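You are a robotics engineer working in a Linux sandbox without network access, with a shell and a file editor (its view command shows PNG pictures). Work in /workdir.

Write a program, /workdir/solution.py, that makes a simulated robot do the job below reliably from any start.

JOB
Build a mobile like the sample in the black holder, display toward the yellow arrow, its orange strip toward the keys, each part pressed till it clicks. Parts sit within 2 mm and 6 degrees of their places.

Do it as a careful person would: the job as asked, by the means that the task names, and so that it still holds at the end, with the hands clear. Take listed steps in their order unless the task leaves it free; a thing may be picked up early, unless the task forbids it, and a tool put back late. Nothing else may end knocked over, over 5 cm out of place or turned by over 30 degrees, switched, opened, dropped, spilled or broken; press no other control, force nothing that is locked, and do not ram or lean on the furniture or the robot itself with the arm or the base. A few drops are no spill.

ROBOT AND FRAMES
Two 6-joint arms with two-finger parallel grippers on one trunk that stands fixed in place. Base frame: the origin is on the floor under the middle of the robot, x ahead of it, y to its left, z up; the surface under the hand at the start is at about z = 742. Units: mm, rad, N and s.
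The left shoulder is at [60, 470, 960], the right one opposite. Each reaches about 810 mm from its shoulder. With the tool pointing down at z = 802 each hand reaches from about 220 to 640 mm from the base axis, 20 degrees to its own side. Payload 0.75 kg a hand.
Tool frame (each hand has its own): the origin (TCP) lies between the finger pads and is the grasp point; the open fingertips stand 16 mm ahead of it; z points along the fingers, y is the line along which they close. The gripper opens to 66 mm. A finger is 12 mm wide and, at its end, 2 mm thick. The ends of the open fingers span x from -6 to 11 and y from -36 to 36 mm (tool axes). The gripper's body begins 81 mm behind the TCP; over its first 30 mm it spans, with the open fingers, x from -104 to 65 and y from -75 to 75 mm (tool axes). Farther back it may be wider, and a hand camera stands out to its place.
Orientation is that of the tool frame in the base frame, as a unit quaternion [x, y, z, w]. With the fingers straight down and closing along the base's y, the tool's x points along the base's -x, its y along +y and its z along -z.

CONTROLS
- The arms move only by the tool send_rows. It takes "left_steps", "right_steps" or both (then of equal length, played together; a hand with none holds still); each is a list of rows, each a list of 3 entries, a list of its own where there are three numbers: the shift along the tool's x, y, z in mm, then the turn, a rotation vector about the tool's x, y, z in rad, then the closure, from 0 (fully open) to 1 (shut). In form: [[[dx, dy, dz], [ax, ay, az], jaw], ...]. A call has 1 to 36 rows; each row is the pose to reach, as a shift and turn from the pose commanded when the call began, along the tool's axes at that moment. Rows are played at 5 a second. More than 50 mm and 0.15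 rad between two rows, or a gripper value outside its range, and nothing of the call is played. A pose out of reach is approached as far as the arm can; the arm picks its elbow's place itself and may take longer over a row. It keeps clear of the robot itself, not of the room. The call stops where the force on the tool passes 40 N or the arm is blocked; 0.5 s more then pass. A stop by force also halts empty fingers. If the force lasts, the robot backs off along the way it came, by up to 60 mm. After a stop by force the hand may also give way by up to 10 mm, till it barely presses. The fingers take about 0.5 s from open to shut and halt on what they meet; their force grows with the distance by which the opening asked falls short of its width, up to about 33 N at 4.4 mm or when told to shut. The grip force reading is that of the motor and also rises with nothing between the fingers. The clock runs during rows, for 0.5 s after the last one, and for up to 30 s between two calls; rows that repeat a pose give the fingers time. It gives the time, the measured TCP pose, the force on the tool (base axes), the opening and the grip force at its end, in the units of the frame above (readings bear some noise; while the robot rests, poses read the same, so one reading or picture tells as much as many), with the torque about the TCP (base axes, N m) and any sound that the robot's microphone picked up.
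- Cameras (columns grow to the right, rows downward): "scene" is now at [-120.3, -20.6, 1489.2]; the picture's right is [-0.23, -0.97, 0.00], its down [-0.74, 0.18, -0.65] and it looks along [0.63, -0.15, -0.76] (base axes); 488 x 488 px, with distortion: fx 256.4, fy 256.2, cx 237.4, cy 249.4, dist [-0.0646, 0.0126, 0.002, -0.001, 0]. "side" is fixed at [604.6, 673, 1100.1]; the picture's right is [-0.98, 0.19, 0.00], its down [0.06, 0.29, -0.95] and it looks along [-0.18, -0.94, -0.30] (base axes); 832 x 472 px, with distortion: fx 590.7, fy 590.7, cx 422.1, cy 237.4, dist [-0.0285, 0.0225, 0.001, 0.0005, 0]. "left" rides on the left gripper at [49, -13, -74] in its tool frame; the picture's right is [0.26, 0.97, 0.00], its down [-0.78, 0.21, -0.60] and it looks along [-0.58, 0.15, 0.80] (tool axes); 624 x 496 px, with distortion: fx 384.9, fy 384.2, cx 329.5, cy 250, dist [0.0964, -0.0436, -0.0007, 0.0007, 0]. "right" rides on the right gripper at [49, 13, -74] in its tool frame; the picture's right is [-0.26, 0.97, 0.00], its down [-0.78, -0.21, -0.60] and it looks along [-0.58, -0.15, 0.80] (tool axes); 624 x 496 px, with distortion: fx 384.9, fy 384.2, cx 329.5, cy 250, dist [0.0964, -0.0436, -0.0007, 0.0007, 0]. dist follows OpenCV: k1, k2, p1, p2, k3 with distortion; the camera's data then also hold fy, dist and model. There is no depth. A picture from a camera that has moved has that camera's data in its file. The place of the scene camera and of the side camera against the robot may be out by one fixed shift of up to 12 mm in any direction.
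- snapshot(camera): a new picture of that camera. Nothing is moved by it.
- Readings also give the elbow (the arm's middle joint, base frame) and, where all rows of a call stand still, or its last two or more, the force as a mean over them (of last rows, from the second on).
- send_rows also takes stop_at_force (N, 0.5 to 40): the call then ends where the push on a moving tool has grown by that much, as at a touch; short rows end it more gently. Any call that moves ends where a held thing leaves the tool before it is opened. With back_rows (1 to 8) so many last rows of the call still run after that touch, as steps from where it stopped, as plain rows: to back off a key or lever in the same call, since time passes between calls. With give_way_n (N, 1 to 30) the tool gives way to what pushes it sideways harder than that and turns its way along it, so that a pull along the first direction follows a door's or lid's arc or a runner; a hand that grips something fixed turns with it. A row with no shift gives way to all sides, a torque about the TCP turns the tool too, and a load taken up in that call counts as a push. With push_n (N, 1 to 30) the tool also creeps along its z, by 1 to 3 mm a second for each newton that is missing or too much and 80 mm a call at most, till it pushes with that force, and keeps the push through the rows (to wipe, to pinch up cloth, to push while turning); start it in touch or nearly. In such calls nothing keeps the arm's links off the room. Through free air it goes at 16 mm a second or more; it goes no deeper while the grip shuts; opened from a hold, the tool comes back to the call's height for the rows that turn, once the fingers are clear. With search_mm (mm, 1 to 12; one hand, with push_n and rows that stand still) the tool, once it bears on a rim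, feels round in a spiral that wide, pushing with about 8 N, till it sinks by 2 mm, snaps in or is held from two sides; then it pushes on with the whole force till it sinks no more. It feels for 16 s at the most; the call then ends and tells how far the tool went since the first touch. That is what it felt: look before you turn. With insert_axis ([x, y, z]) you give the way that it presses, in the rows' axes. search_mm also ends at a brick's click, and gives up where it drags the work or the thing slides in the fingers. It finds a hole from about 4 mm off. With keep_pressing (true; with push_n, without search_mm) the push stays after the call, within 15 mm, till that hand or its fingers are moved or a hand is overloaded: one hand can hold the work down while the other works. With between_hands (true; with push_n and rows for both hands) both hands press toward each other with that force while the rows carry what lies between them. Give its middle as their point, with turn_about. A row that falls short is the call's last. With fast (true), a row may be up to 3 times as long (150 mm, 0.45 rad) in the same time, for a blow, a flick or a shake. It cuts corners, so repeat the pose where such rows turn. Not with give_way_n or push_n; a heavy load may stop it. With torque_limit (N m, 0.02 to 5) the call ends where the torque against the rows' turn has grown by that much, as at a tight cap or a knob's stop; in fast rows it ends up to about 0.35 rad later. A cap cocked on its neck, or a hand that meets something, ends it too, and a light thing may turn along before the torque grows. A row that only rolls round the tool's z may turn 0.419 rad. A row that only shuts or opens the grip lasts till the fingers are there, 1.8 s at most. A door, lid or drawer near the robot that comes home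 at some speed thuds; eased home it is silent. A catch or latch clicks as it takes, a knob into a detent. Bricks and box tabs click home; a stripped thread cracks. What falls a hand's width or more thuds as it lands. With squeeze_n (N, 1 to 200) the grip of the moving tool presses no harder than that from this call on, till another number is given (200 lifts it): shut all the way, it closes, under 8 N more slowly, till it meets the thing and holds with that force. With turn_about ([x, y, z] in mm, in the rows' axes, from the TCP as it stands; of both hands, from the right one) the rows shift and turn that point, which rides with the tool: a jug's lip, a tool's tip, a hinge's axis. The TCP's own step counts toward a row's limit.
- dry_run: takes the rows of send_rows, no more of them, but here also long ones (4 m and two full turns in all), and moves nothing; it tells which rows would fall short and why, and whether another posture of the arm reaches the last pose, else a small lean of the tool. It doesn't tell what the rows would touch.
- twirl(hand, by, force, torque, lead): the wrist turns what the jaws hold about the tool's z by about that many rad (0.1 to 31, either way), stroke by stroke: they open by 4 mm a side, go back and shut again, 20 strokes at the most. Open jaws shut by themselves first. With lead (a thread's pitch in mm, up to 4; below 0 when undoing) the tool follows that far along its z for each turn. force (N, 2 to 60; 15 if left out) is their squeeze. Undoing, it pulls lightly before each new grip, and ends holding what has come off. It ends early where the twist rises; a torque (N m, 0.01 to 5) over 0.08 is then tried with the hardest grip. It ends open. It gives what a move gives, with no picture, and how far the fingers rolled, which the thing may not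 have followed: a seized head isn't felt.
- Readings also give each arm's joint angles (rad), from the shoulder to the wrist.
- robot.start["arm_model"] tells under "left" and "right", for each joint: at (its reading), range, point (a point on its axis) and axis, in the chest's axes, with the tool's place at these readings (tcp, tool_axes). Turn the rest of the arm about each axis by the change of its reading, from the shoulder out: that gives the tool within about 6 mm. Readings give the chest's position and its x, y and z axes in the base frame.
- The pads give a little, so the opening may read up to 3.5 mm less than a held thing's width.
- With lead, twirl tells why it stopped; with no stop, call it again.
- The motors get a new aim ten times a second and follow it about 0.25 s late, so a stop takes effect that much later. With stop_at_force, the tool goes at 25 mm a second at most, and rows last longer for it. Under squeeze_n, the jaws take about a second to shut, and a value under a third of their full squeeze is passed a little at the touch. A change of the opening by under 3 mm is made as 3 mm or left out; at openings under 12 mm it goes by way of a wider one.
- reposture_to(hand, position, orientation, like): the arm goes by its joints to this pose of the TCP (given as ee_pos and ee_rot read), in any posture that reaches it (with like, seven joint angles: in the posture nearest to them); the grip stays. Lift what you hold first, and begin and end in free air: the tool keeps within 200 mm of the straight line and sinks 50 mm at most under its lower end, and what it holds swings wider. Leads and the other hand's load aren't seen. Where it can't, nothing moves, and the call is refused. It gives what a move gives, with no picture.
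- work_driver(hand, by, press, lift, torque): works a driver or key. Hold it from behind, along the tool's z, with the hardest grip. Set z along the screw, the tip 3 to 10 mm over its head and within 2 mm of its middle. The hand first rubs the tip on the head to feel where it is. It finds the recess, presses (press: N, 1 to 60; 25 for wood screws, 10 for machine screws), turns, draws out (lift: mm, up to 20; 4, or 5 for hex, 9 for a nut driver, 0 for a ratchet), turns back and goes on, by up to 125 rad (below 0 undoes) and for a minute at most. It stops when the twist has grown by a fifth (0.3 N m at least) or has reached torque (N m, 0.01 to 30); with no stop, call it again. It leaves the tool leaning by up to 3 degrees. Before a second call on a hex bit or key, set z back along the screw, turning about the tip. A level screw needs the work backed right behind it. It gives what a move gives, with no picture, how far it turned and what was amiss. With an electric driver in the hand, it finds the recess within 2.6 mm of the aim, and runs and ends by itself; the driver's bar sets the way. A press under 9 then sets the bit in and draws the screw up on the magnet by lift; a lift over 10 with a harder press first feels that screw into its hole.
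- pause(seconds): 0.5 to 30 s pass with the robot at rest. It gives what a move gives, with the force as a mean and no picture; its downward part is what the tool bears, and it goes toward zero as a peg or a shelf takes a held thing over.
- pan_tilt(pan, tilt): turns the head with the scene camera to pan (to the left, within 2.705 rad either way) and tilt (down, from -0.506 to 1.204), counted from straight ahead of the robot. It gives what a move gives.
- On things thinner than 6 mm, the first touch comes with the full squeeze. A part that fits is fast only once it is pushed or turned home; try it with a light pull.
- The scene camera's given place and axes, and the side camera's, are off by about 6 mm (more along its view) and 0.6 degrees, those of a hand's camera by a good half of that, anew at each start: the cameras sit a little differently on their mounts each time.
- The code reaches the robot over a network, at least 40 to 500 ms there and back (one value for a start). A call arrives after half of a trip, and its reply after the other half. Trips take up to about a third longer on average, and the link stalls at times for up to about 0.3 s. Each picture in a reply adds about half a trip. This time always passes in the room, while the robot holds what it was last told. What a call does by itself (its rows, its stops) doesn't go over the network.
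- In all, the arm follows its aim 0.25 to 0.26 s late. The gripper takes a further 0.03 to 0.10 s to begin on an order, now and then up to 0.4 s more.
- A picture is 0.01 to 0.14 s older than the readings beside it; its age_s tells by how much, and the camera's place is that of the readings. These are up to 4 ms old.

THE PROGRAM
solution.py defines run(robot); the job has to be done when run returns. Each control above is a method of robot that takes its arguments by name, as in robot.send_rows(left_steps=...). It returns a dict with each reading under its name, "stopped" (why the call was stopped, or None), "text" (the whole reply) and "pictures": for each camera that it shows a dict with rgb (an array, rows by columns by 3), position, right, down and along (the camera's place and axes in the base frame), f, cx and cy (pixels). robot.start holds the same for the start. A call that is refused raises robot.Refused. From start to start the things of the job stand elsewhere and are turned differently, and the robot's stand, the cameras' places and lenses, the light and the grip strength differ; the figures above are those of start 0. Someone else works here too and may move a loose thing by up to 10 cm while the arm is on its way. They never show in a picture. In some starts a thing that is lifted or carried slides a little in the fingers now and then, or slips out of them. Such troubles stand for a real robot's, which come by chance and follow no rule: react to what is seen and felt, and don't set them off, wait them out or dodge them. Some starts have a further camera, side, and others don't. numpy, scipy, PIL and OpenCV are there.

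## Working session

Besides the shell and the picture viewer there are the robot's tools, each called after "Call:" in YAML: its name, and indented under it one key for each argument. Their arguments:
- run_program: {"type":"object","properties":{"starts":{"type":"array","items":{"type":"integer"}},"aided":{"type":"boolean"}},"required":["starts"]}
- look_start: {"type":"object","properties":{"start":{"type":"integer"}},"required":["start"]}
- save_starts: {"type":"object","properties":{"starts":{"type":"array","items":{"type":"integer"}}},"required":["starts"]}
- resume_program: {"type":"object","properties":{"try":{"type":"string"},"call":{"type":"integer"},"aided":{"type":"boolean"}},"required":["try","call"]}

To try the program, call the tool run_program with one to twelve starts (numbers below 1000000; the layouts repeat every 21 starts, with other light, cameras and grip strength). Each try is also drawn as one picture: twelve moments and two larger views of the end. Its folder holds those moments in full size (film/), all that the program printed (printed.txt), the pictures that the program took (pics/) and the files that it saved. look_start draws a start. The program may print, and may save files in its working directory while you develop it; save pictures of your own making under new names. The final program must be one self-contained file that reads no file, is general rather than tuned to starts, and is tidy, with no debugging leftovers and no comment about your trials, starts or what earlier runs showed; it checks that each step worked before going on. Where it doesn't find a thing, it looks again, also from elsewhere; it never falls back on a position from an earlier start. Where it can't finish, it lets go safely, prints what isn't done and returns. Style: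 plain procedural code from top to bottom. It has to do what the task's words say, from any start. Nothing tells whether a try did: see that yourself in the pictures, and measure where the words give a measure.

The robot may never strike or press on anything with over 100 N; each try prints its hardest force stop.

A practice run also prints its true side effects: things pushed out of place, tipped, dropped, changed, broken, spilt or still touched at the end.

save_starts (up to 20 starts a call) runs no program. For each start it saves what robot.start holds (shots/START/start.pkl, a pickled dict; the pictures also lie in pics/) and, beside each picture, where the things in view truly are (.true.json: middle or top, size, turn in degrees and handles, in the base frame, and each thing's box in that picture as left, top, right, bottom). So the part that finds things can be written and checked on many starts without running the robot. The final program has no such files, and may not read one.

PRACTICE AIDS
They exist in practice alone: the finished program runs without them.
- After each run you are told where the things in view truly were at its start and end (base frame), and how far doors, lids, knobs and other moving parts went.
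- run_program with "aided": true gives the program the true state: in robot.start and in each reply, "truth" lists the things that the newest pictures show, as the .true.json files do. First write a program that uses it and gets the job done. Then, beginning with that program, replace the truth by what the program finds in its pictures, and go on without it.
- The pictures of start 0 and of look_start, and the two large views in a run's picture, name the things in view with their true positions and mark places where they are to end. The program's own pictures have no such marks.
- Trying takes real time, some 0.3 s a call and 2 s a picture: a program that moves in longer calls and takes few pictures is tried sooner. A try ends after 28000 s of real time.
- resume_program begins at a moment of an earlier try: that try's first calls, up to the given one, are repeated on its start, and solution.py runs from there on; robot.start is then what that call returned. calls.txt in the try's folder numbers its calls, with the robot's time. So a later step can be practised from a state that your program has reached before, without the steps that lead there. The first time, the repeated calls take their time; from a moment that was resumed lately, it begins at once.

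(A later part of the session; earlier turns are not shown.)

```bash
cd /workdir && cat src/a_base.py src/b_models.py
```

```text
"""Build a mobile in its holder: body, display, keycaps and cover, each pressed till it clicks.

Poses are 4x4 matrices in mm. The arms' readings are off by fixed joint offsets, so every picture
of a part also goes into a running calibration of the arm that took it.
"""
import base64
import zlib
from types import SimpleNamespace as Record

import cv2
import numpy as np
from scipy import fft
from scipy.spatial.transform import Rotation

# ---------------------------------------------------------------- geometry

X, Y, Z = np.eye(3)


def frame(shift=(0, 0, 0), turn=(0, 0, 0)):
    """Pose (or stack of poses) from a shift and a rotation vector."""
    shift, turn = np.broadcast_arrays(np.array(shift, float), np.array(turn, float))
    pose = np.zeros(shift.shape[:-1] + (4, 4))
    pose[..., :3, :3] = Rotation.from_rotvec(turn.copy()).as_matrix()
    pose[..., :3, 3] = shift
    pose[..., 3, 3] = 1
    return pose


def step_of(pose):
    """The six numbers that frame() turns into this pose."""
    return np.concatenate([pose[..., :3, 3], Rotation.from_matrix(pose[..., :3, :3]).as_rotvec()], -1)


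def step_between(start, end):
    return step_of(np.linalg.inv(start) @ end)


def raised(pose, height):
    return frame(Z * height) @ pose


def moved(pose, points):
    return np.asarray(points, float) @ pose[:3, :3].T + pose[:3, 3]


def lattice(low, high, counts):
    """Points that fill a box evenly."""
    return np.stack(np.meshgrid(*map(np.linspace, low, high, counts)), -1).reshape(-1, 3)


def yaw_of(pose):
    return np.arctan2(pose[1, 0], pose[0, 0])


def distance(one, other):
    return np.linalg.norm(one[:3, 3] - other[:3, 3])


# ---------------------------------------------------------------- the robot

SHOULDER = {"left": (60, 470, 960), "right": (60, -470, 960)}
UPPER_ARM, FOREARM, HAND = 305.85, 300.0, 199.75
JOINTS = ((Z, 0), (Y, 0), (Y, UPPER_ARM), (X, FOREARM), (Y, 0), (X, 0))
FLANGE = frame((HAND, 0, 0), Y * np.pi / 2)
OPEN, EMPTY = 66.0, 2.5
TIP = np.array([3.3, 0, 16])
FINGER_HULLS = (
    [(-2.5, 0, 16), (9, 0, 16), (9, 1, 16), (-2.5, 1, 16), (-15, 0, -55), (-15, 25, -55), (23, 4, -40), (22, 23, -38)],
    [(29, 5, -47), (29, 27, -47), (33, 5, -56), (33, 27, -56), (25, 30, -68), (25, 5, -68), (-15, 2, -55),
     (-15, 30, -55)],
)


def forward(hand, joints):
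    """Tool pose (or stack of poses) at these joint angles."""
    pose = frame(SHOULDER[hand])
    for index, (axis, length) in enumerate(JOINTS):
        pose = pose @ frame(X * length, joints[..., index, None] * axis)
    return pose @ FLANGE


def inverse(hand, pose):
    """Joint angles for a tool pose, elbow up; out of reach the elbow comes out straight."""
    wrist = pose[:3, 3] - HAND * pose[:3, 2] - SHOULDER[hand]
    bend = np.arccos(np.clip((wrist @ wrist - UPPER_ARM ** 2 - FOREARM ** 2) / (2 * UPPER_ARM * FOREARM), -1, 1))
    waist = np.arctan2(wrist[1], wrist[0])
    lift = (-np.arctan2(wrist[2], np.hypot(wrist[0], wrist[1]))
            - np.arctan2(FOREARM * np.sin(bend), UPPER_ARM + FOREARM * np.cos(bend)))
    rest = (frame(turn=Z * waist) @ frame(turn=Y * (lift + bend))).T @ pose @ np.linalg.inv(FLANGE)
    return np.array([waist, lift, bend, np.arctan2(rest[1, 0], -rest[2, 0]),
                     np.arccos(np.clip(rest[0, 0], -1, 1)), np.arctan2(rest[0, 1], rest[0, 2])])


def read_pose(reading, hand):
    return frame(reading[hand + "_ee_pos"], Rotation.from_quat(reading[hand + "_ee_rot"]).as_rotvec())


def camera_pose(picture):
    axes = np.array([picture["right"], picture["down"], picture["along"]], float).T
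    return frame(picture["position"], Rotation.from_matrix(axes).as_rotvec())


def new_arm(start, hand):
    """State of one arm. Its errors: six joint offsets, then the camera's shift and turn on its mount."""
    pose = read_pose(start, hand)
    return Record(hand=hand, errors=np.zeros(12), mount=np.linalg.inv(pose) @ camera_pose(start["pictures"][hand]),
                  command=pose, calls=0, joints=inverse(hand, pose), posture=list(start[hand + "_joint angles"]),
                  width=start[hand + "_width"], jaw=0.0, load=None)


def true_mount(arm):
    return arm.mount @ frame(arm.errors[6:9], arm.errors[9:])


def true_tool(arm, joints):
    return forward(arm.hand, joints + arm.errors[:6])


def true_camera(view):
    return true_tool(view.arm, view.joints) @ true_mount(view.arm)


# ---------------------------------------------------------------- the things

MAT_Z = 742.0
MAT, PLATE, BOARD, METAL, BLACK = (50, 125, 135), (55, 60, 68), (60, 115, 75), (200, 205, 210), (30, 32, 36)
ORANGE, YELLOW, RED, SCREEN, GREY = (225, 115, 40), (235, 210, 35), (190, 90, 100), (140, 165, 150), (125, 125, 125)
BOARD_Z = 7.4
CAP_SIZE = np.array([15.0, 11.4, 6.6])
KEYPAD = ("call", None, "end", "1", "2", "3", "4", "5", "6", "7", "8", "9", "*", "0", "#")
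KEY_PLACES = {key: (16.6 * (index % 3 - 1), -13.0 * (index // 3), 8.0) for index, key in enumerate(KEYPAD) if key}

# The keys' legends in the keypad's order: ink in four shades, 42 by 31 dots at three to the mm, bottom row first.
LEGEND_INK = """
eNrtXIF26yoMQ8r///NrwBhDSRFb1273Neds7W01CGALyyY3pZ0LPA6e1+23veMRfhMVefv68UVvs17ExZU+17uv2+rwXAhbjNvL+Ule8Pzqi1TW/fYx
j/Mj3N6aKQDdwuNE3b5j/snvUnmH87uw7ix/QiZr4UD97Pwk3CWbVWWDPP85Rx5HsNTzFpDWbZ63NSDZIc/vkH3ghsjfzds8x5EdyN7jEmlDLn7F8gq7
99vEj4vkc1bX6WO5r/GOQl7MToHiLGwXIn9qrJiwuj7T/kOLmdcOhdpgjnY6PTuii3uc81H2abSPI93YotG9nsaBiNCemMxiMhJGmlfIvCc70l8zkpW/
K2JA0pFuhsbHpe0ZktUKT1qqczDtPd6nt10RvEAezp9womQjRfOsgkRDZtpvDflaHPAGGNaouWaKjlVXuWx52aU/jrHtR4sL6W6Rvs2KryN8rddxaHgG
ksXGj2LtxDpmf9RcH8EcTB/k/wcJiygFpDG3hDQWpnKLg4c/NmNt7JCRxlKvDxUtUHzAYCtWnG1dr2dFvStecfrddchI7iEpUTb7yV3Zme6MXaslTHLN
Fm5phLLo7qwpckxK9uMP8gKGSvaCK58orRQ0OHM1OhIFeQpwPtpcLE5GhvW9j9A8BNu8zrvGV+cV8ua24i40IqBgS1B6hy/lchNm3c6XY4cWJvR6c23Q
GKKyN8aKd6Ej9FgRv0ZAq534zoYkLubKQCiSYmDFlX02Ulw4J4L8WnkcurQhjUJgL0iz6XNlWOkwIydbuPsmaaK+MU+/H/uAiqeWHdpSiGNC2z4w3sJR
7rNbOnbTXmi2pRImnlxZx/Oppc1Oddp9EnHizMLu7Yx7/KkZsWIhSWZFuKEuLbnKHZkV+W+wYgKepaB/Raw49fzvmecLkJC2LbNTMVD1+AEa0pNdhSML
jfDwEpz3XoK+2zsLsAqyZRjbiKypAZnYObEzWA7tak2lMqlBe6R9lRVORdb+RyTS0Ls32pCWS29IMsjMXruWADTVFB5iFhCSyg0ZXMU4qNlShmpWV5df
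FbmSJUNGWv+/UTn3/QLhd/5BKbz8UVbcixXXG5IaKyY5VsRXYkVBc2FXyFUkCuNZzXW2TRsSJVSsJDJL53ubRjEuZR+Iv4y0pXBkPiFxFyfnNtlizCDI
bTqDMKYpfGJqx2w1nxItXiHZTCvBixndgKEEN/J2mbilxX8CScljZZvfQPah2utp8T44xEWs2MZkWVr2UXbHijE3hfTqQHFTQi9ZMY5dyddxnWOB9btO
G7olg2t9VHXmgj+78zRTJO4aqsi2kpZXBAaka+1cEM86+7C8IuY8X03PjkCkgGyzZKq8HpPI6A7pM28Hf0ryM9fQUzln4eFvJ+SM4WCpR7CNqMp8KGQj
WN2ewt7OZYJrBmuzsDT5KhIgRZRS3UhW0AlvziuWfE5IKpacN7qb+jOxot7FZh3jbcgfKX7Ou5/N3BSJ6cT13fvZIMB3xnmjhfkyO2aqQ2yefVmmkKEf
rhwrgv6HxYQrN48lFHYZyNqQH7G9yNc+jck2orYWMD+TSRf9c0jciAHgs6qWw/WGvKLIYMvzin9WQR9bCnqtJpTKXVOElHPpSi1SR2LMgJZUGdllIzmL
Ki2xaNL04HXvhNdcsq0P3wdqpCcAEarAMWKpMx+RREw0jmI3IGGl6GnOH1m6s4a3rrctjg9JjmC/XUmKcTUp7UVSZURi0NCSWm1Zb8llzOVE6kaJ8YnV
Fry12uJPogQZE/75N/OK+oaprJAsoCEbiPn5+pwivDixjgPdY5+bvQqC0kJAE6WmPdGprlZzsBQkag7Orakd5Bzr2pVFMQtEXJU70pN7fuaknfjJnBmM
LijoQ6npx/k+5F2GW0h9N5Rr0BIng1IOUFLQus3/FQH9nlPcn8P2n+vrm51gPeXhEwgJ42K36llmUUxToojmVNIxlUonco5v1awVrcn1Xp8PBxy4SJvc
j150cOr5htfyI+4OK9ZAEdg7r8hfdjJnM8lIqvapZpYp64oQNq4FOlShpoUPw2E3HYlnBURfQvKtvT8NGUJRqKt5rE1JSTF2on8dDA5pjO/afPfM6a8L
G+0haA4PuPC+KL+poK+elXnpE3+inG6pMSG26P5iFa6M/9/ARffj87erG5WQ48PH15tBOAxJKXu0OE5e83GlTrCqim4MaXPuuUwjTJ59vkZSQMLPZ9gr
lKju8YTaw6NCmxs3GmYST577bQ8Rug8P9S9a7V78+g82piuN
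"""
LEGENDS = dict(zip(KEY_PLACES, np.frombuffer(zlib.decompress(base64.b64decode(LEGEND_INK)), np.uint8)
                   .reshape(-1, 31, 42).astype(np.float32)))


def rounded(x, y, width, length, radius=0.0):
    """Corners of a rounded rectangle, anticlockwise."""
    return [(x + side * (width / 2 - radius) + radius * np.cos(angle),
             y + end * (length / 2 - radius) + radius * np.sin(angle))
            for quarter, (side, end) in enumerate(((1, 1), (-1, 1), (-1, -1), (1, -1)))
            for angle in np.linspace(quarter, quarter + 1, 9) * np.pi / 2]


def outline(corners, z, inside, outside, spacing=2.0, wall=0.0):
    """Samples along a closed outline, a row each: point, tangent, colour step inward, wall.

    wall is the height of a side below the outline that has the inside's colour.
    """
    corners = np.array(list(corners) + [corners[0]], float)
    way = np.r_[0, np.cumsum(np.linalg.norm(np.diff(corners, axis=0), axis=1))]
    count = int(way[-1] / spacing)
    stops = (np.arange(count) + 0.5) * way[-1] / count
    here, ahead = (np.c_[np.interp(stops + lead, way, corners[:, 0]), np.interp(stops + lead, way, corners[:, 1]),
                         np.full(count, z)] for lead in (0, 0.01))
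    colour = np.subtract(inside, outside)
    return np.c_[here, (ahead - here) * 100, np.tile(np.r_[colour / np.linalg.norm(colour), wall], (count, 1))]


EDGES = {
    "holder": np.vstack([outline(rounded(0, 0, 91, 171, 6), 8, PLATE, MAT, 3.5, wall=8),
                         outline([(-11, 72.8), (11, 72.8), (0, 84)], 8.3, YELLOW, PLATE, 1)]),
    "body": np.vstack([outline(rounded(0, 16.5, 24, 4.4, 0.8), BOARD_Z + 0.3, ORANGE, BOARD),
                       outline(rounded(0, 61, 16, 5.3, 1), BOARD_Z, YELLOW, BOARD, 1.5),
                       outline(rounded(0, 0, 6.6, 4.7, 1.5), 14, BLACK, METAL)]
                      + [outline(rounded(x, y, 6.3, 6.3, 3.15), BOARD_Z, METAL, BOARD)
                         for x, y, _ in KEY_PLACES.values()]),
    "display": np.vstack([outline(rounded(0, 2.25, 41.5, 31.5, 1.2), 4, SCREEN, BLACK, 1.5),
                          outline(rounded(0, -17.2, 24.7, 4.5, 0.8), 4, ORANGE, GREY, 1)]),
    "cover": np.vstack([outline(rounded(0, 0, 58, 132, 6), 5, RED, GREY, 3),
                        outline(rounded(0, -26.1, 51.3, 66.7), 5, GREY, RED, 3),
                        outline(rounded(0, 35.95, 40.8, 31), 5, GREY, RED)]),
}
SIZES = {"holder": (91, 171, 8), "body": (58, 132, BOARD_Z), "display": (46, 40, 4), "cover": (58, 132, 5),
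         "cap": CAP_SIZE}
LEAST_SHARE = {"holder": 0.85, "body": 0.85, "display": 0.85, "cover": 0.72}
REST_HEIGHT = 11.0
SEATS = {"body": (0, 0, 14), "display": (0, 34, BOARD_Z), **KEY_PLACES, "cover": (0, 0, BOARD_Z)}
PROUD = {"body": 0.0, "display": 1.0, "cap": 1.2, "cover": 1.0}
MAT_FRONT = -194.0


def finger_edges(arm):
    """The open fingers' outline in the tool's frame, as the hand's camera sees it."""
    rows = []
    for side in (-1, 1):
        beside_camera = side * arm.mount[1, 3] > 0
        corners = np.array([(16.0, 9, -13.7), (8.6, 0, 16.3), (-2.3, 0, 16.8), (-4.9, 0, -13.2)] if beside_camera
                           else [(15.9, 9, -14.3), (8.7, 0, 15.7), (-1.6, 0, 15.6), (-7.8, 0, -14.4)])
        corners = ((corners + Y * arm.width / 2) * (1, side, 1))[::side]
        for start, end in zip(corners, corners[1:]):
            rest = np.r_[(end - start) / np.linalg.norm(end - start), -0.3, -0.68, -0.68, 0]
            rows += [np.r_[start + share * (end - start), rest] for share in np.linspace(0.1, 0.9, 16)]
    return np.array(rows)
```

```bash
cd /workdir && cat src/c_vision.py src/d_map.py
```

```text
# ---------------------------------------------------------------- pictures

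PATCH_SCALE = 2.0


def new_view(arm, picture):
    """A hand camera's picture with the arm's joint angles and a mask of what the fingers leave free."""
    view = Record(arm=arm, rgb=cv2.GaussianBlur(picture["rgb"].astype(np.float32), (0, 0), 0.6),
                  joints=inverse(arm.hand, camera_pose(picture) @ np.linalg.inv(arm.mount)),
                  focus=np.array([picture["f"], picture.get("fy", picture["f"])]),
                  centre=np.array([picture["cx"], picture["cy"]]), lens=picture.get("dist", np.zeros(5)))
    view.free = np.zeros(view.rgb.shape[:2], np.uint8)
    view.free[5:-5, 5:-5] = 1
    for side in (-1, 1):
        for hull in FINGER_HULLS:
            mask_out(view, (np.array(hull) + Y * arm.width / 2) * (1, side, 1))
    view.free = cv2.erode(view.free, np.ones((5, 5), np.uint8))
    return view


def mask_out(view, corners):
    """Take what lies between these corners, given in the tool's frame, out of the picture's free part."""
    pixels = project(view, moved(np.linalg.inv(true_mount(view.arm)), corners))
    cv2.fillConvexPoly(view.free, cv2.convexHull(pixels.astype(np.int32)), 0)


def view_for(view, kind):
    """The view as it serves for this kind of part: lamps mirror in the display and wash out its edges."""
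    if kind != "display":
        return view
    glare = cv2.dilate((view.rgb.min(2) > 200).astype(np.uint8), np.ones((5, 5)))
    return Record(**{**vars(view), "free": view.free * (1 - glare)})


def project(view, points):
    """Pixels of points given in the camera's frame."""
    flat = points[..., :2] / np.maximum(points[..., 2:], 1)
    x, y = flat[..., 0], flat[..., 1]
    k1, k2, p1, p2, k3 = view.lens
    r2 = np.minimum(x * x + y * y, 1.5)
    radial = 1 + r2 * (k1 + r2 * (k2 + r2 * k3))
    bent = np.stack([x * (radial + 2 * p1 * y + 2 * p2 * x) + p2 * r2,
                     y * (radial + 2 * p2 * x + 2 * p1 * y) + p1 * r2], -1)
    return bent * view.focus + view.centre


def sample(image, pixels):
    return cv2.remap(image, pixels.astype(np.float32), None, cv2.INTER_LINEAR)


def in_sight(view, points):
    """Which points, given in the camera's frame, fall on a free part of the picture."""
    ahead = points[:, 2] > 0.6 * np.linalg.norm(points, axis=1)
    return ahead & (sample(view.free, project(view, points)[None])[0] > 0)


def along_rays(view, points, level):
    """Where the camera's rays through these points are at this height."""
    eye = true_camera(view)[:3, 3]
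    return eye + (points - eye) * (level - eye[2]) / (points[..., 2:] - eye[2])


def plane_grid(size, scale):
    x, y = np.meshgrid(*[(np.arange(count) - (count - 1) / 2) / scale for count in size])
    return np.dstack([x, y, 0 * x])


def flat_picture(view, plane, size, scale):
    """The plane as seen from above, x along the columns and y along the rows, and its mask."""
    pixels = project(view, moved(np.linalg.inv(true_camera(view)) @ plane, plane_grid(size, scale)))
    return sample(view.rgb, pixels), sample(view.free, pixels) > 0


def pixel_slopes(view, pose, points, normals):
    """Pixels of the points, and how they move along the normals with the six steps of the pose."""
    pixels = project(view, moved(pose, points))
    nudges = np.array([1e-2] * 3 + [1e-4] * 3)
    slopes = [((project(view, moved(pose @ frame(nudge[:3], nudge[3:]), points)) - pixels) * normals).sum(1)
              for nudge in np.diag(nudges)]
    return pixels, np.array(slopes).T / nudges


def find_steps(view, pixels, along, colours, span):
    """Where the colour step lies across each edge sample, within span pixels, and whether it is clear."""
    inward = along[:, ::-1] * (1, -1)
    offsets = np.arange(-span - 1, span + 2)
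    lines = pixels[:, None] + offsets[:, None] * inward[:, None]
    profile = sum(sample(view.rgb, lines + aside * along[:, None]) for aside in (-1, 0, 1)) / 3
    rise = np.gradient((profile * colours[:, None]).sum(2), axis=1)
    crests = rise * (rise >= np.roll(rise, 1, 1)) * (rise >= np.roll(rise, -1, 1))
    best = 1 + np.argmax((crests * np.exp(-0.5 * (offsets / span) ** 2))[:, 1:-1], axis=1)
    before, peak, after = (rise[np.arange(len(best)), best + side] for side in (-1, 0, 1))
    clear = crests[np.arange(len(best)), best] > 4
    shift = offsets[best] + 0.5 * (after - before) / np.maximum(2 * peak - before - after, 1e-3)
    return pixels + (shift * clear)[:, None] * inward, inward, clear


def fit_edges(view, edges, guess, play, reaches=(4, 2, 1, 1), masked=True):
    """Fit a model to the picture's edges, starting from a pose in the camera's frame.

    play is how far each of the pose's six steps may differ from the guess. Bright areas look a little
    too wide, which is fitted along. The result holds the pose, the share of the visible edges that
    agree, the share of all that do, and the evidence as linear equations.
    """
    pose, bloom = guess, 0.0
    for reach in reaches:
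        used = in_sight(view, moved(pose, edges[:, :3])) if masked else np.ones(len(edges), bool)
        if used.sum() < 20:
            return None
        points, tangents, colours, walls = np.split(edges[used], (3, 6, 9), axis=1)
        facing = ((np.linalg.inv(pose)[:3, 3] - points) * np.cross(tangents, Z)).sum(1) > 0
        points = points - walls * facing[:, None] * Z
        pixels = project(view, moved(pose, points))
        along = project(view, moved(pose, points + 0.1 * tangents)) - pixels
        span = max(3, int(reach * view.focus[0] / np.linalg.norm(pose[:3, 3])))
        target, inward, clear = find_steps(view, pixels, along / np.linalg.norm(along, axis=1)[:, None], colours, span)
        brighter = np.sign(colours.sum(1))
        for tolerance in np.geomspace(span / 2, span / 5, 4):
            pixels, slopes = pixel_slopes(view, pose, points, inward)
            miss = ((target - pixels) * inward).sum(1) - bloom * brighter
            weight = clear / np.hypot(1, (miss / tolerance) ** 2)
            evidence = np.vstack([np.c_[brighter, slopes, miss] * weight[:, None], np.r_[2, np.zeros(6), -2 * bloom]])
            expected = np.c_[np.zeros(6), np.eye(6), step_between(pose, guess)] / np.array(play)[:, None]
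            system = np.vstack([evidence, expected])
            step = np.linalg.lstsq(system[:, :7], system[:, 7], rcond=None)[0]
            fitted, pose, bloom = pose, pose @ frame(step[1:4], step[4:]), bloom + step[0]
    agree = clear & (abs(miss) < 1.0)
    return Record(pose=fitted, evidence=np.linalg.qr(evidence, mode="r")[1:7, 1:], share=agree.mean(),
                  used=used, agree=agree,  # dev
                  seen=agree.sum() / len(edges))


def search_edges(view, edges, centre, size, scale=0.4):
    """Likeliest pose of a model that lies level somewhere in a square about the centre."""
    count = cv2.getOptimalDFTSize(int(size * scale))
    rgb, free = flat_picture(view, frame(centre + Z * np.median(edges[:, 2])), (3 * count, 3 * count), 3 * scale)
    free = cv2.erode(cv2.resize(free.astype(np.float32), (count, count), interpolation=cv2.INTER_AREA), None) > 0.9
    rgb = cv2.GaussianBlur(cv2.resize(rgb, (count, count), interpolation=cv2.INTER_AREA), (0, 0), 0.6).transpose(2, 0, 1)
    slope = np.gradient(rgb, axis=2) + 1j * np.gradient(rgb, axis=1)
    spectrum = fft.fft2((slope * free / (np.linalg.norm(slope, axis=0) + 8)).astype(np.complex64))
    best_score, best_pose = -1, None
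    for yaw in np.radians(np.arange(0, 360, 6)):
        places = (edges[:, 0] + 1j * edges[:, 1]) * np.exp(1j * yaw) * scale
        inward = (edges[:, 3] + 1j * edges[:, 4]) * np.exp(1j * yaw) * 1j
        pattern = np.zeros((3, count, count), np.complex64)
        np.add.at(pattern, (slice(None), np.round(places.imag).astype(int), np.round(places.real).astype(int)),
                  inward * edges[:, 6:9].T)
        scores = fft.ifft2((spectrum * fft.fft2(pattern).conj()).sum(0)).real
        row, column = np.unravel_index(scores.argmax(), scores.shape)
        if scores[row, column] > best_score:
            best_score = scores[row, column]
            best_pose = frame(centre + np.r_[(np.array([column, row]) - (count - 1) / 2) / scale, 0], Z * yaw)
    return best_pose


def disc(width):
    return cv2.getStructuringElement(cv2.MORPH_ELLIPSE, (width, width))


def patches(marked, plane):
    """Pose, x along the longer side, and sides of each patch in a mask of the plane; specks and gaps don't count."""
    marked = cv2.morphologyEx(marked.astype(np.uint8), cv2.MORPH_CLOSE, disc(7))
    count, labels, boxes, _ = cv2.connectedComponentsWithStats(cv2.morphologyEx(marked, cv2.MORPH_OPEN, disc(9)))
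    found = []
    for label in range(1, count):
        corner, (left, top, width, height) = boxes[label, :2], boxes[label, :4]
        middle, sides, angle = cv2.minAreaRect(np.argwhere(labels[top:top + height, left:left + width].T == label))
        shift = (corner + middle - (np.array(marked.shape[::-1]) - 1) / 2) / PATCH_SCALE
        turn = np.radians(angle + 90 * (sides[1] > sides[0]))
        found.append((plane @ frame(np.r_[shift, 0], Z * turn), np.sort(sides) / PATCH_SCALE))
    return found


def cap_spots(view, mat_z, known, count=1100):
    """Poses on the mat where something the size of a keycap stands out from it and from the known things' corners."""
    camera = true_camera(view)
    plane = frame(np.r_[camera[:2, 3] + 130 * camera[:2, 2], mat_z + 6])
    rgb, free = flat_picture(view, plane, (count, count), PATCH_SCALE)
    ground = cv2.resize(cv2.medianBlur(rgb[::2, ::2].astype(np.uint8), 45), (count, count))
    change = np.log((rgb + 8) / (ground + 9.0))
    free = free.astype(np.uint8)
    for corners in known:
        shadow = moved(np.linalg.inv(plane), along_rays(view, corners, mat_z + 6))[:, :2] * PATCH_SCALE + count / 2
        cv2.fillConvexPoly(free, cv2.convexHull(shadow.astype(np.int32)), 0)
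    marked = cv2.erode(free, disc(5)) & ((change[..., 0] > 0.3) | (change[..., 1] - change[..., 2] > 0.18))
    spots = [(pose @ frame(-6 * Z), sides) for pose, sides in patches(marked, plane)]
    return [pose for pose, sides in spots for offset in [camera[:3, 3] - pose[:3, 3]]
            if 40 < sides.prod() < 420 and sides[1] < 25 and np.hypot(*offset[:2]) < offset[2]
            and in_sight(view, moved(np.linalg.inv(camera) @ pose, lattice((-9, -8, 6), (9, 8, 6), (3, 3, 1)))).all()]


def changes(before, after, plane, size):
    """Poses of the patches in which two pictures from the same place show a rectangle of the plane differently."""
    counts = np.multiply(size, PATCH_SCALE).astype(int)
    (old, old_free), (new, new_free) = (flat_picture(view, plane, counts, PATCH_SCALE) for view in (before, after))
    old, new = np.log(old + 20), np.log(new + 20)
    new -= np.median(new - old, axis=(0, 1))
    change = np.maximum(new - cv2.dilate(old, disc(5)), cv2.erode(old, disc(5)) - new).max(2)
    change = np.maximum(change, np.maximum(old - cv2.dilate(new, disc(5)), cv2.erode(new, disc(5)) - old).max(2))
    found = patches((change > 0.12) & old_free & new_free, plane)
    return [pose for pose, sides in sorted(found, key=lambda patch: abs(patch[1] - CAP_SIZE[1::-1]).sum())]


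def unit_pattern(patches):
    """Patches as rows without smooth shading and of length one, so that their products are correlations."""
    y, x = np.indices(patches.shape[-2:]).reshape(2, -1)
    shading = np.linalg.qr(np.c_[x ** 0, x, y, x * x, x * y, y * y])[0].astype(np.float32)
    rows = patches.reshape(patches.shape[:-2] + (-1,))
    rows = rows - rows @ shading @ shading.T
    return rows / np.sqrt(np.einsum("...i,...i", rows, rows) + 1e-3)[..., None]


def vertex(scores, best):
    """How far the true peak of a row of scores lies from its best entry."""
    if not 0 < best < len(scores) - 1:
        return 0.0
    before, peak, after = scores[best - 1:best + 2]
    return 0.5 * (after - before) / max(2 * peak - before - after, 1e-6)


def match_legends(view, guess, keys, turns, reach, stride=1):
    """For each key, how well its legend fits a cap about this pose, and the pose that fits best."""
    margin = round(3 * reach)
    top = np.linalg.inv(true_camera(view)) @ guess @ frame(Z * CAP_SIZE[2])
    grid = plane_grid((42 + 2 * margin, 31 + 2 * margin), 3)
    points = np.concatenate([moved(top @ turned, grid) for turned in frame(turn=np.outer(turns, Z))])
    greys = sample(view.rgb, project(view, points)).mean(2).reshape(len(turns), *grid.shape[:2])
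    windows = np.lib.stride_tricks.sliding_window_view(greys, (31, 42), (1, 2))[:, ::stride, ::stride, ::stride, ::stride]
    softness = np.hypot(0.4 * stride, 2.2 * np.linalg.norm(top[:3, 3]) / view.focus[0])
    legends = np.array([cv2.GaussianBlur(LEGENDS[key], (0, 0), softness)[::stride, ::stride]
                        * (1 if key in ("call", "end") else -1) for key in keys])
    found = []
    for key, scores in zip(keys, np.moveaxis(unit_pattern(windows) @ unit_pattern(legends).T, -1, 0)):
        turn, row, column = np.unravel_index(scores.argmax(), scores.shape)
        shift = np.array([column + vertex(scores[turn, row], column), row + vertex(scores[turn, :, column], row)])
        angle = np.interp(turn + vertex(scores.max(axis=(1, 2)), turn), range(len(turns)), turns)
        pose = guess @ frame(turn=Z * turns[turn]) @ frame(np.r_[(shift * stride - margin) / 3, 0],
                                                            Z * (angle - turns[turn]))
        found.append(Record(key=key, score=float(scores.max()), pose=pose))
    return sorted(found, key=lambda match: -match.score)


def fit_cap(view, guess, key):
    return match_legends(view, guess, [key], np.linspace(-0.1, 0.1, 7), 1.3)[0]


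def seek_cap(view, guess, key):
    """The best match for this key within some millimetres and degrees of the guess."""
    return fit_cap(view, match_legends(view, guess, [key], np.linspace(-0.3, 0.3, 7), 4, 2)[0].pose, key)


def read_cap(view, spot):
    """The best match for a cap that lies face up at this spot."""
    rough = match_legends(view, frame(spot), list(KEY_PLACES), np.radians(np.arange(0, 360, 8)), 4, 2)
    return max((seek_cap(view, match.pose @ frame(turn=Z * turn), match.key) for match in rough[:4] for turn in (0, np.pi)),
               key=lambda match: match.score)


def convinces(view, match, least):
    """Whether a match scores this much and clearly beats the other keys and every key turned round."""
    return match.score > least and all(
        rival.score < match.score - 0.025 for turn in (0, np.pi)
        for rival in match_legends(view, match.pose @ frame(turn=Z * turn), list(KEY_PLACES), (-0.05, 0, 0.05), 2.3)
        if turn or rival.key != match.key)


# ---------------------------------------------------------------- map and calibration

PIXEL_NOISE = {"holder": 1.8, "body": 0.4, "display": 0.7, "cover": 0.7, "cap": 0.4, "fingers": 0.8}
ERROR_SPREAD = np.array([0.06] * 6 + [5.0] * 3 + [0.008] * 3)


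def new_place(job, pose, height, play=(100, 100, 0.15, 1)):
    """A spot where a thing lies level at this height above the mat, or with no height as high and tilted as the pose.

    Its x, y, z and yaw are refined by the calibration, which expects them to be right within the play.
    """
    guess = np.r_[pose[:2, 3], pose[2, 3] - job.mat_z if height is None else height, yaw_of(pose)]
    place = Record(index=len(job.places), numbers=guess + (0, 0, job.mat_z, 0), guess=guess, height=height,
                   play=np.array(play, float), tilt=np.eye(4))
    if height is None:
        place.play[2], place.tilt = 10, np.linalg.inv(pose_of(place)) @ pose
    job.places.append(place)
    return place


def pose_of(place):
    return frame(place.numbers[:3], Z * place.numbers[3]) @ place.tilt


def seat_of(job, part):
    base = job.holder if part.kind == "body" else job.parts["body"]
    return pose_of(base.place) @ frame(SEATS[part.name])


def new_sighting(view, fit, kind, place):
    """Six weighted equations for the pose in which a picture shows a place (or, with none, the fingers)."""
    ray = np.linalg.inv(fit.pose)[:3, 3]
    noise = np.diag([0.08 + 0.0006 * np.linalg.norm(ray)] * 3 + [0.005, 0.005, 0.002])
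    noise = np.c_[noise, np.r_[0.004 * ray, 0, 0, 0]]
    equations = fit.evidence / PIXEL_NOISE[kind]
    spread = equations[:, :6] @ noise
    equations = np.linalg.solve(np.linalg.cholesky(np.eye(6) + spread @ spread.T), equations)
    return Record(arm=view.arm, joints=view.joints, pose=fit.pose, equations=equations, place=place, misfit=0.0)


def misfits(arm, sightings, errors, numbers):
    tools = forward(arm.hand, np.array([one.joints for one in sightings]) + errors[:6])
    things = frame(numbers[:, :3], numbers[:, 3:] * Z)
    things = np.array([things[one.place.index] @ one.place.tilt if one.place else tool
                       for one, tool in zip(sightings, tools)])
    cameras = tools @ arm.mount @ frame(errors[6:9], errors[9:])
    steps = step_between(cameras @ np.array([one.pose for one in sightings]), things)
    equations = np.array([one.equations for one in sightings])
    return (equations[..., :6] @ steps[..., None])[..., 0] - equations[..., 6]


def calibrate(job, rounds=3):
    """Adjust the arms' errors, the mat's height and all places to all sightings so far."""
    arms = list(job.arms.values())
    first_place = 12 * len(arms) + 1
    total = first_place + 4 * len(job.places)
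    spread = np.concatenate([ERROR_SPREAD] * len(arms) + [[1.5]] + [place.play for place in job.places])
    for _ in range(rounds):
        numbers = np.array([place.numbers for place in job.places] + [np.zeros(4)])
        off = np.concatenate([arm.errors for arm in arms] + [[job.mat_z - MAT_Z]]
                             + [place.numbers - place.guess - (0, 0, job.mat_z, 0) for place in job.places])
        expected = np.c_[np.eye(total), off]
        expected[first_place + 2::4, first_place - 1] = -1
        blocks = [expected / spread[:, None]]
        for order, arm in enumerate(arms):
            sightings = [one for one in job.sightings if one.arm is arm]
            if not sightings:
                continue
            now = misfits(arm, sightings, arm.errors, numbers)
            slopes = np.stack([misfits(arm, sightings, arm.errors + nudge[:12], numbers + nudge[12:]) - now
                               for nudge in np.eye(16) * 1e-5], -1) / 1e-5
            for one, miss, slope in zip(sightings, now, slopes):
                one.misfit = np.linalg.norm(miss)
                block = np.zeros((6, total + 1))
                block[:, 12 * order:12 * order + 12], block[:, -1] = slope[:, :12], miss
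                if one.place:
                    block[:, first_place + 4 * one.place.index + np.arange(4)] = slope[:, 12:]
                blocks.append(block / np.hypot(1, one.misfit / 4))
        system = np.vstack(blocks)
        normal = system.T @ system
        step = -np.linalg.solve(normal[:-1, :-1], normal[:-1, -1])
        for order, arm in enumerate(arms):
            arm.errors = arm.errors + step[12 * order:12 * order + 12]
        job.mat_z += step[first_place - 1]
        for place, change in zip(job.places, step[first_place:].reshape(-1, 4)):
            place.numbers = place.numbers + change
```

```bash
cd /workdir && cat src/e_motion.py
```

```text
# ---------------------------------------------------------------- room to move

JOINT_RANGE = np.array([(-2.5, 2.5), (-1.75, 0.9), (0.25, 2.6), (-1.5, 1.5), (0.3, 2.1), (-2.92, 2.92)])
HOVER = 35.0
GRIPPER_POINTS = np.vstack([lattice((-18, -76, -100), (24, 76, -70), (2, 11, 2)),  # finger rail
                            lattice((-115, -24, -135), (-25, 24, -90), (6, 3, 2)),  # bracket
                            lattice((36, -28, -100), (65, 28, -66), (2, 4, 2)),  # camera
                            lattice((-40, -40, -215), (40, 40, -140), (3, 3, 3))])  # wrist
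FINGER_POINTS = np.array([(x, y, z) for z, low, high, thick in ((16, -2.5, 9.2, 2.5), (12, -3, 10, 4), (8, -4, 11, 6),
                                                                (0, -5, 13, 9), (-20, -12, 20, 16), (-50, -22, 33, 27))
                          for x in (low, (low + high) / 2, high) for y in (0, thick)])


def box(pose, low, high):
    return np.linalg.inv(pose @ frame(np.add(low, high) / 2)), np.subtract(high, low) / 2


def part_boxes(part):
    """The room a part takes, with the body's fixed key and the holder's brackets."""
    pose, (width, length, height) = pose_of(part.place), SIZES[part.kind]
    boxes = [box(pose, (-width / 2, -length / 2, 0), (width / 2, length / 2, height))]
    if part.kind == "body":
        boxes += [box(pose, (-7.5, -5.7, 0), (7.5, 5.7, 14))]
    if part.kind == "holder":
        boxes += [box(pose, (x, y, 0), (x + 22, y + 25, 22)) for x in (-34.5, 12.5) for y in (-72, 47)]
    return boxes


def furniture(job):
    """Boxes for the robot's deck and, once the holder is known, for the sample's stand, the wall and the cartons."""
    boxes = [box(np.eye(4), (-400, -700, 775), (187, 700, 840))]
    if job.holder.place:
        holder = pose_of(job.holder.place)
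        slope = holder @ frame((0, 150, 0), X * np.radians(52))
        boxes += [box(slope, (-48, 0, -90), (48, 178, 3)), box(slope, (-30, 28, 0), (30, 170, 18)),
                  box(holder, (-900, 345, 0), (900, 900, 900)), box(holder, (415, 200, 0), (900, 345, 170))]
    return boxes


def obstacles(job, without=None):
    """Boxes for what lies on the mat."""
    boxes = [one for part in [job.holder, *job.parts.values()] if part.place and part is not without
             for one in part_boxes(part)]
    if job.rest and not (without and without.place is job.rest):
        boxes += [box(pose_of(job.rest), (-40, -15, -REST_HEIGHT), (40, 15, 0))]
    return boxes


def gaps(points, boxes):
    """Each point's distance from the nearest box; below 0 inside one."""
    poses, halves = np.array([one[0] for one in boxes]), np.array([one[1] for one in boxes])
    beyond = abs(points @ poses[:, :3, :3].transpose(0, 2, 1) + poses[:, None, :3, 3]) - halves[:, None]
    return (np.linalg.norm(beyond.clip(0), axis=2) + beyond.max(2).clip(None, 0)).min(0)


def gap(points, boxes):
    return gaps(np.atleast_2d(points), boxes).min()


def hand_points(tool, width):
    fingers = FINGER_POINTS + Y * width / 2
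    return moved(tool, np.vstack([GRIPPER_POINTS, fingers, fingers * (1, -1, 1)]))


def part_points(part, pose, low=0.0, high=1.0):
    """Points all over a part, at two shares of its height."""
    return moved(pose, lattice((-0.5, -0.5, low), (0.5, 0.5, high), (5, 9, 2)) * SIZES[part.kind])


def tool_pose(point, heading, lean, held=TIP):
    """Tool pose that puts its point held at the given point, camera side toward the heading.

    With lean above 0 the fingers point toward the heading, and the camera looks more from above.
    """
    return frame(point, Z * heading) @ frame(turn=Y * -lean) @ frame(turn=X * np.pi) @ frame(-np.asarray(held))


def joints_for(arm, tool):
    """The joint readings at which the tool truly has this pose."""
    return inverse(arm.hand, tool) - arm.errors[:6]


def within_range(joints):
    return ((joints > JOINT_RANGE[:, 0]) & (joints < JOINT_RANGE[:, 1])).all()


def tool_now(arm):
    return true_tool(arm, arm.joints)


def hovering(tool):
    """Where the tool waits above this pose. With its camera side low it draws back too, to keep the spot in view."""
    back = HOVER * max(0.0, -tool[2, 0])
    return raised(tool, HOVER - back) @ frame(-Z * back)


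# ---------------------------------------------------------------- motion

FRICTION = np.array([3.5, 10, 10, 2.5, 1.5, 5.5]) / 1000
COMPLIANCE = np.array([4.0, 4.0, 3.8, 12, 9, 12]) * 1e-6
SLIDING_STRAIN = 0.0135
FINE_JOINTS = [1, 3, 4, 5]


class Trouble(Exception):
    """A step did not work out; the text says which."""


def sag(joints):
    """How far the joints come to rest below their command under the arm's weight."""
    upper, fore = np.cos(joints[1]), np.cos(joints[1] + joints[2])
    return np.array([0, 16 + 23 * upper - 11 * fore, 23 * fore - 12, 0, 0, 0]) / 1000


def strain(arm):
    """How far the command of shoulder and elbow lies below where they have got to, as an angle at the shoulder."""
    return (inverse(arm.hand, arm.command) + sag(arm.joints) - arm.joints)[1:3] @ (1, 0.4)


def listen(job, reply):
    """Count the catches that were heard to take and to let go."""
    sounds = reply["text"].partition("heard:")[2]
    job.clicks, job.pops = job.clicks + sounds.count("snap"), job.pops + sounds.count("pop")
    if "pop" in sounds:
        job.popped_at = min((tool_now(arm) @ frame(TIP) for arm in job.arms.values()), key=lambda tip: tip[2, 3])


def take_reading(job, reply):
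    for arm in job.arms.values():
        arm.joints, arm.width = inverse(arm.hand, read_pose(reply, arm.hand)), reply[arm.hand + "_width"]
        arm.posture = list(reply[arm.hand + "_joint angles"])
    listen(job, reply)


def lose_load(job, arm):
    """Note where the held part was lost. Over its seat, it has most likely fallen into it."""
    part, pose, arm.load = arm.load.part, tool_now(arm) @ arm.load.pose, None
    job.lost_at[part.name], seat = frame(np.r_[pose[:2, 3], job.mat_z], Z * yaw_of(pose)), seat_of(job, part)
    if np.hypot(*step_between(seat, pose)[:2]) < 5:
        part.place, part.presses = new_place(job, raised(seat, PROUD[part.kind]), None), 0
    raise Trouble(f"the {part.name} slipped out of the fingers")


def anchor(job, arm):
    """Give the arm an absolute command, so that later rows count from a known pose; over many calls it drifts."""
    arm.command, arm.calls = forward(arm.hand, arm.joints - sag(arm.joints)), 0
    turn = Rotation.from_matrix(arm.command[:3, :3]).as_quat()
    try:
        take_reading(job, job.robot.reposture_to(hand=arm.hand, position=arm.command[:3, 3].tolist(),
                                                 orientation=turn.tolist(), like=arm.posture))
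    except job.robot.Refused:
        arm.command = forward(arm.hand, arm.joints)


def play(job, arm, waypoints, pace=40.0, rest=0):
    """Command the joints through these waypoints, at most pace mm a row, and hold the last for rest rows."""
    poses, joints = [], inverse(arm.hand, arm.command)
    for waypoint in waypoints:
        for count in range(1, 200):
            leg = forward(arm.hand, np.linspace(joints, waypoint, count + 1))
            shifts, turns = np.linalg.norm(step_between(leg[:-1], leg[1:]).reshape(-1, 2, 3), axis=2).max(0)
            if shifts < pace and turns < 0.14:
                break
        poses.extend(leg[1:])
        joints = waypoint
    poses += poses[-1:] * rest
    for chunk in np.array_split(np.array(poses), (len(poses) + 19) // 20):
        rows = [[step[:3].tolist(), step[3:].tolist(), arm.jaw] for step in step_between(arm.command, chunk)]
        reply = job.robot.send_rows(**{arm.hand + "_steps": rows})
        take_reading(job, reply)
        arm.command, arm.calls = chunk[-1], arm.calls + 1
        job.robot.note("state", (arm.hand, tool_now(arm), arm.joints, inverse(arm.hand, arm.command), arm.load and arm.load.pose))  # dev
        if reply["stopped"] or "out of reach" in reply["text"]:
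            anchor(job, arm)
        if arm.load and arm.width < EMPTY:
            lose_load(job, arm)
        if reply["stopped"]:
            raise Trouble(f"the {arm.hand} arm was stopped: {reply['stopped']}")


def drive(job, arm, waypoints, **options):
    """Go through these joint readings, allowing for sag and friction; the slack is taken up first."""
    commands = []
    for before, joints in zip([arm.joints, *waypoints], waypoints):
        way = np.clip((joints - before) / 0.002, -1, 1)
        commands += [stop - sag(stop) + way * FRICTION for stop in ([joints] if commands else [before, joints])]
    play(job, arm, commands, **options)


def travel(job, arm, goal, **options):
    """Go to these joint readings, lifting the arm at the shoulder wherever it would pass too low."""
    tall, low = furniture(job)[:3], obstacles(job) or furniture(job)

    def room(joints):
        tool = true_tool(arm, joints)
        points = hand_points(tool, OPEN)
        if arm.load:
            points = np.vstack([points, part_points(arm.load.part, tool @ arm.load.pose)])
        return min(points[:, 2].min() - job.mat_z - 8, gap(points, tall) - 8, gap(points, low))

    span = abs(goal - arm.joints) / (0.06, 0.06, 0.1, 0.13, 0.13, 0.13)
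    path = np.linspace(arm.joints, goal, int(span.max()) + 2)
    wanted = np.interp(range(len(path)), [0, 0.9, len(path) - 1.9, len(path) - 1], [-99, 22, 22, -99])
    lifts = np.array([next((lift for lift in np.arange(0, 0.6, 0.015) if room(joints - lift * np.eye(6)[1]) > least), 0.6)
                      for joints, least in zip(path, wanted)])
    stops = np.arange(len(path))
    path[:, 1] -= (lifts - 0.05 * abs(stops - stops[:, None])).max(1)
    drive(job, arm, [*path, goal], **options)


def move_to(job, arm, tool, rest=1):
    """Go a short way, slowly and straight, to this true tool pose."""
    drive(job, arm, [joints_for(arm, tool)], pace=12, rest=rest)


def withdraw(job, arm):
    """Rise from the work; empty fingers open once they are clear of it."""
    start = tool_now(arm)
    if not arm.load:
        move_to(job, arm, raised(start, 14), rest=0)
        arm.jaw = 0.0
    move_to(job, arm, raised(start, HOVER), rest=2)


def set_opening(job, arm, width):
    """Move the fingers, with the strain off the shoulder so that the hand stays where it is."""
    arm.jaw = float(np.clip(1 - width / OPEN, 0, 1))
    play(job, arm, [inverse(arm.hand, arm.command) - np.eye(6)[1] * (strain(arm) - 0.002)], rest=3)


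def point_slopes(arm, point):
    """How a point of the tool (3 rows) and the tool's yaw (1 row) change with each joint."""
    tools = true_tool(arm, arm.joints + np.vstack([np.zeros(6), 1e-5 * np.eye(6)])) @ frame(point)
    turns = Rotation.from_matrix(tools[1:, :3, :3] @ tools[0, :3, :3].T).as_rotvec()
    return np.vstack([(tools[1:, :3, 3] - tools[0, :3, 3]).T, turns[:, 2]]) / 1e-5


def miss_of(arm, tool, point):
    """The shift and yaw that would bring a point of the tool to where this pose has it."""
    now = tool_now(arm)
    return np.r_[moved(tool, point) - moved(now, point), yaw_of(tool @ np.linalg.inv(now))]


def fine_step(arm, point, change):
    """Joint steps for a small shift and yaw. Waist and elbow stick too much for them and are left out."""
    step = np.zeros(6)
    step[FINE_JOINTS] = np.linalg.solve(point_slopes(arm, point)[:, FINE_JOINTS], change)
    return step


def lower(job, arm, tool, point, tolerance):
    """Lower a point of the tool the last millimetres to where this pose has it, or till the hand bears on something.

    The shoulder never turns back, as it would jump. Gives what is still missing.
    """
    touch, low = max(strain(arm), SLIDING_STRAIN) + 0.011, False
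    for _ in range(12):
        miss = miss_of(arm, tool, point)
        low = miss[2] > (-1.0 if low else -0.5)
        if strain(arm) > touch or (low and np.hypot(*miss[:2]) < tolerance and abs(miss[3]) < 0.015):
            break
        miss[2] = 0 if low else max(miss[2], -5)
        step = fine_step(arm, point, miss * (0.8, 0.8, 0.7, 1))
        step[1] = min(0, 0.002 - strain(arm)) if low else max(step[1], 0) + max(SLIDING_STRAIN - 0.002 - strain(arm), 0)
        play(job, arm, [inverse(arm.hand, arm.command) + step], rest=1)
    return miss_of(arm, tool, point)


def push(job, arm, point, forces):
    """Bear down with a point of the tool that is in touch, through these forces (N), a row each."""
    torques = -point_slopes(arm, point)[2]
    slack = np.clip(torques / 100, -1, 1) * FRICTION * (1, 0.7, 0.3, 1, 1, 1)
    play(job, arm, [arm.joints - sag(arm.joints) + slack + COMPLIANCE * torques * force for force in forces], rest=1)


def slide(job, arm, tool, point, tolerance):
    """Slide a point of the tool that bears on something to where this pose has it."""
    for _ in range(6):
        miss = miss_of(arm, tool, point) * (1, 1, 0, 1)
        if np.hypot(*miss[:2]) < tolerance and abs(miss[3]) < 0.012:
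            break
        play(job, arm, [inverse(arm.hand, arm.command) + fine_step(arm, point, miss)], rest=1)


def park(job, arm):
    side = np.sign(SHOULDER[arm.hand][1])
    goal = joints_for(arm, tool_pose((330, 400 * side, 990), np.pi, 0))
    if abs(goal - arm.joints).max() > 0.1:
        travel(job, arm, goal)


def go_to(job, arm, joints):
    """Bring this arm to rest at these joint readings, with the other one out of its way."""
    for other in job.arms.values():
        if other is not arm:
            park(job, other)
    if not arm.load:
        arm.jaw = 0.0
        if arm.calls > 50:
            anchor(job, arm)
    travel(job, arm, joints, rest=2)
```

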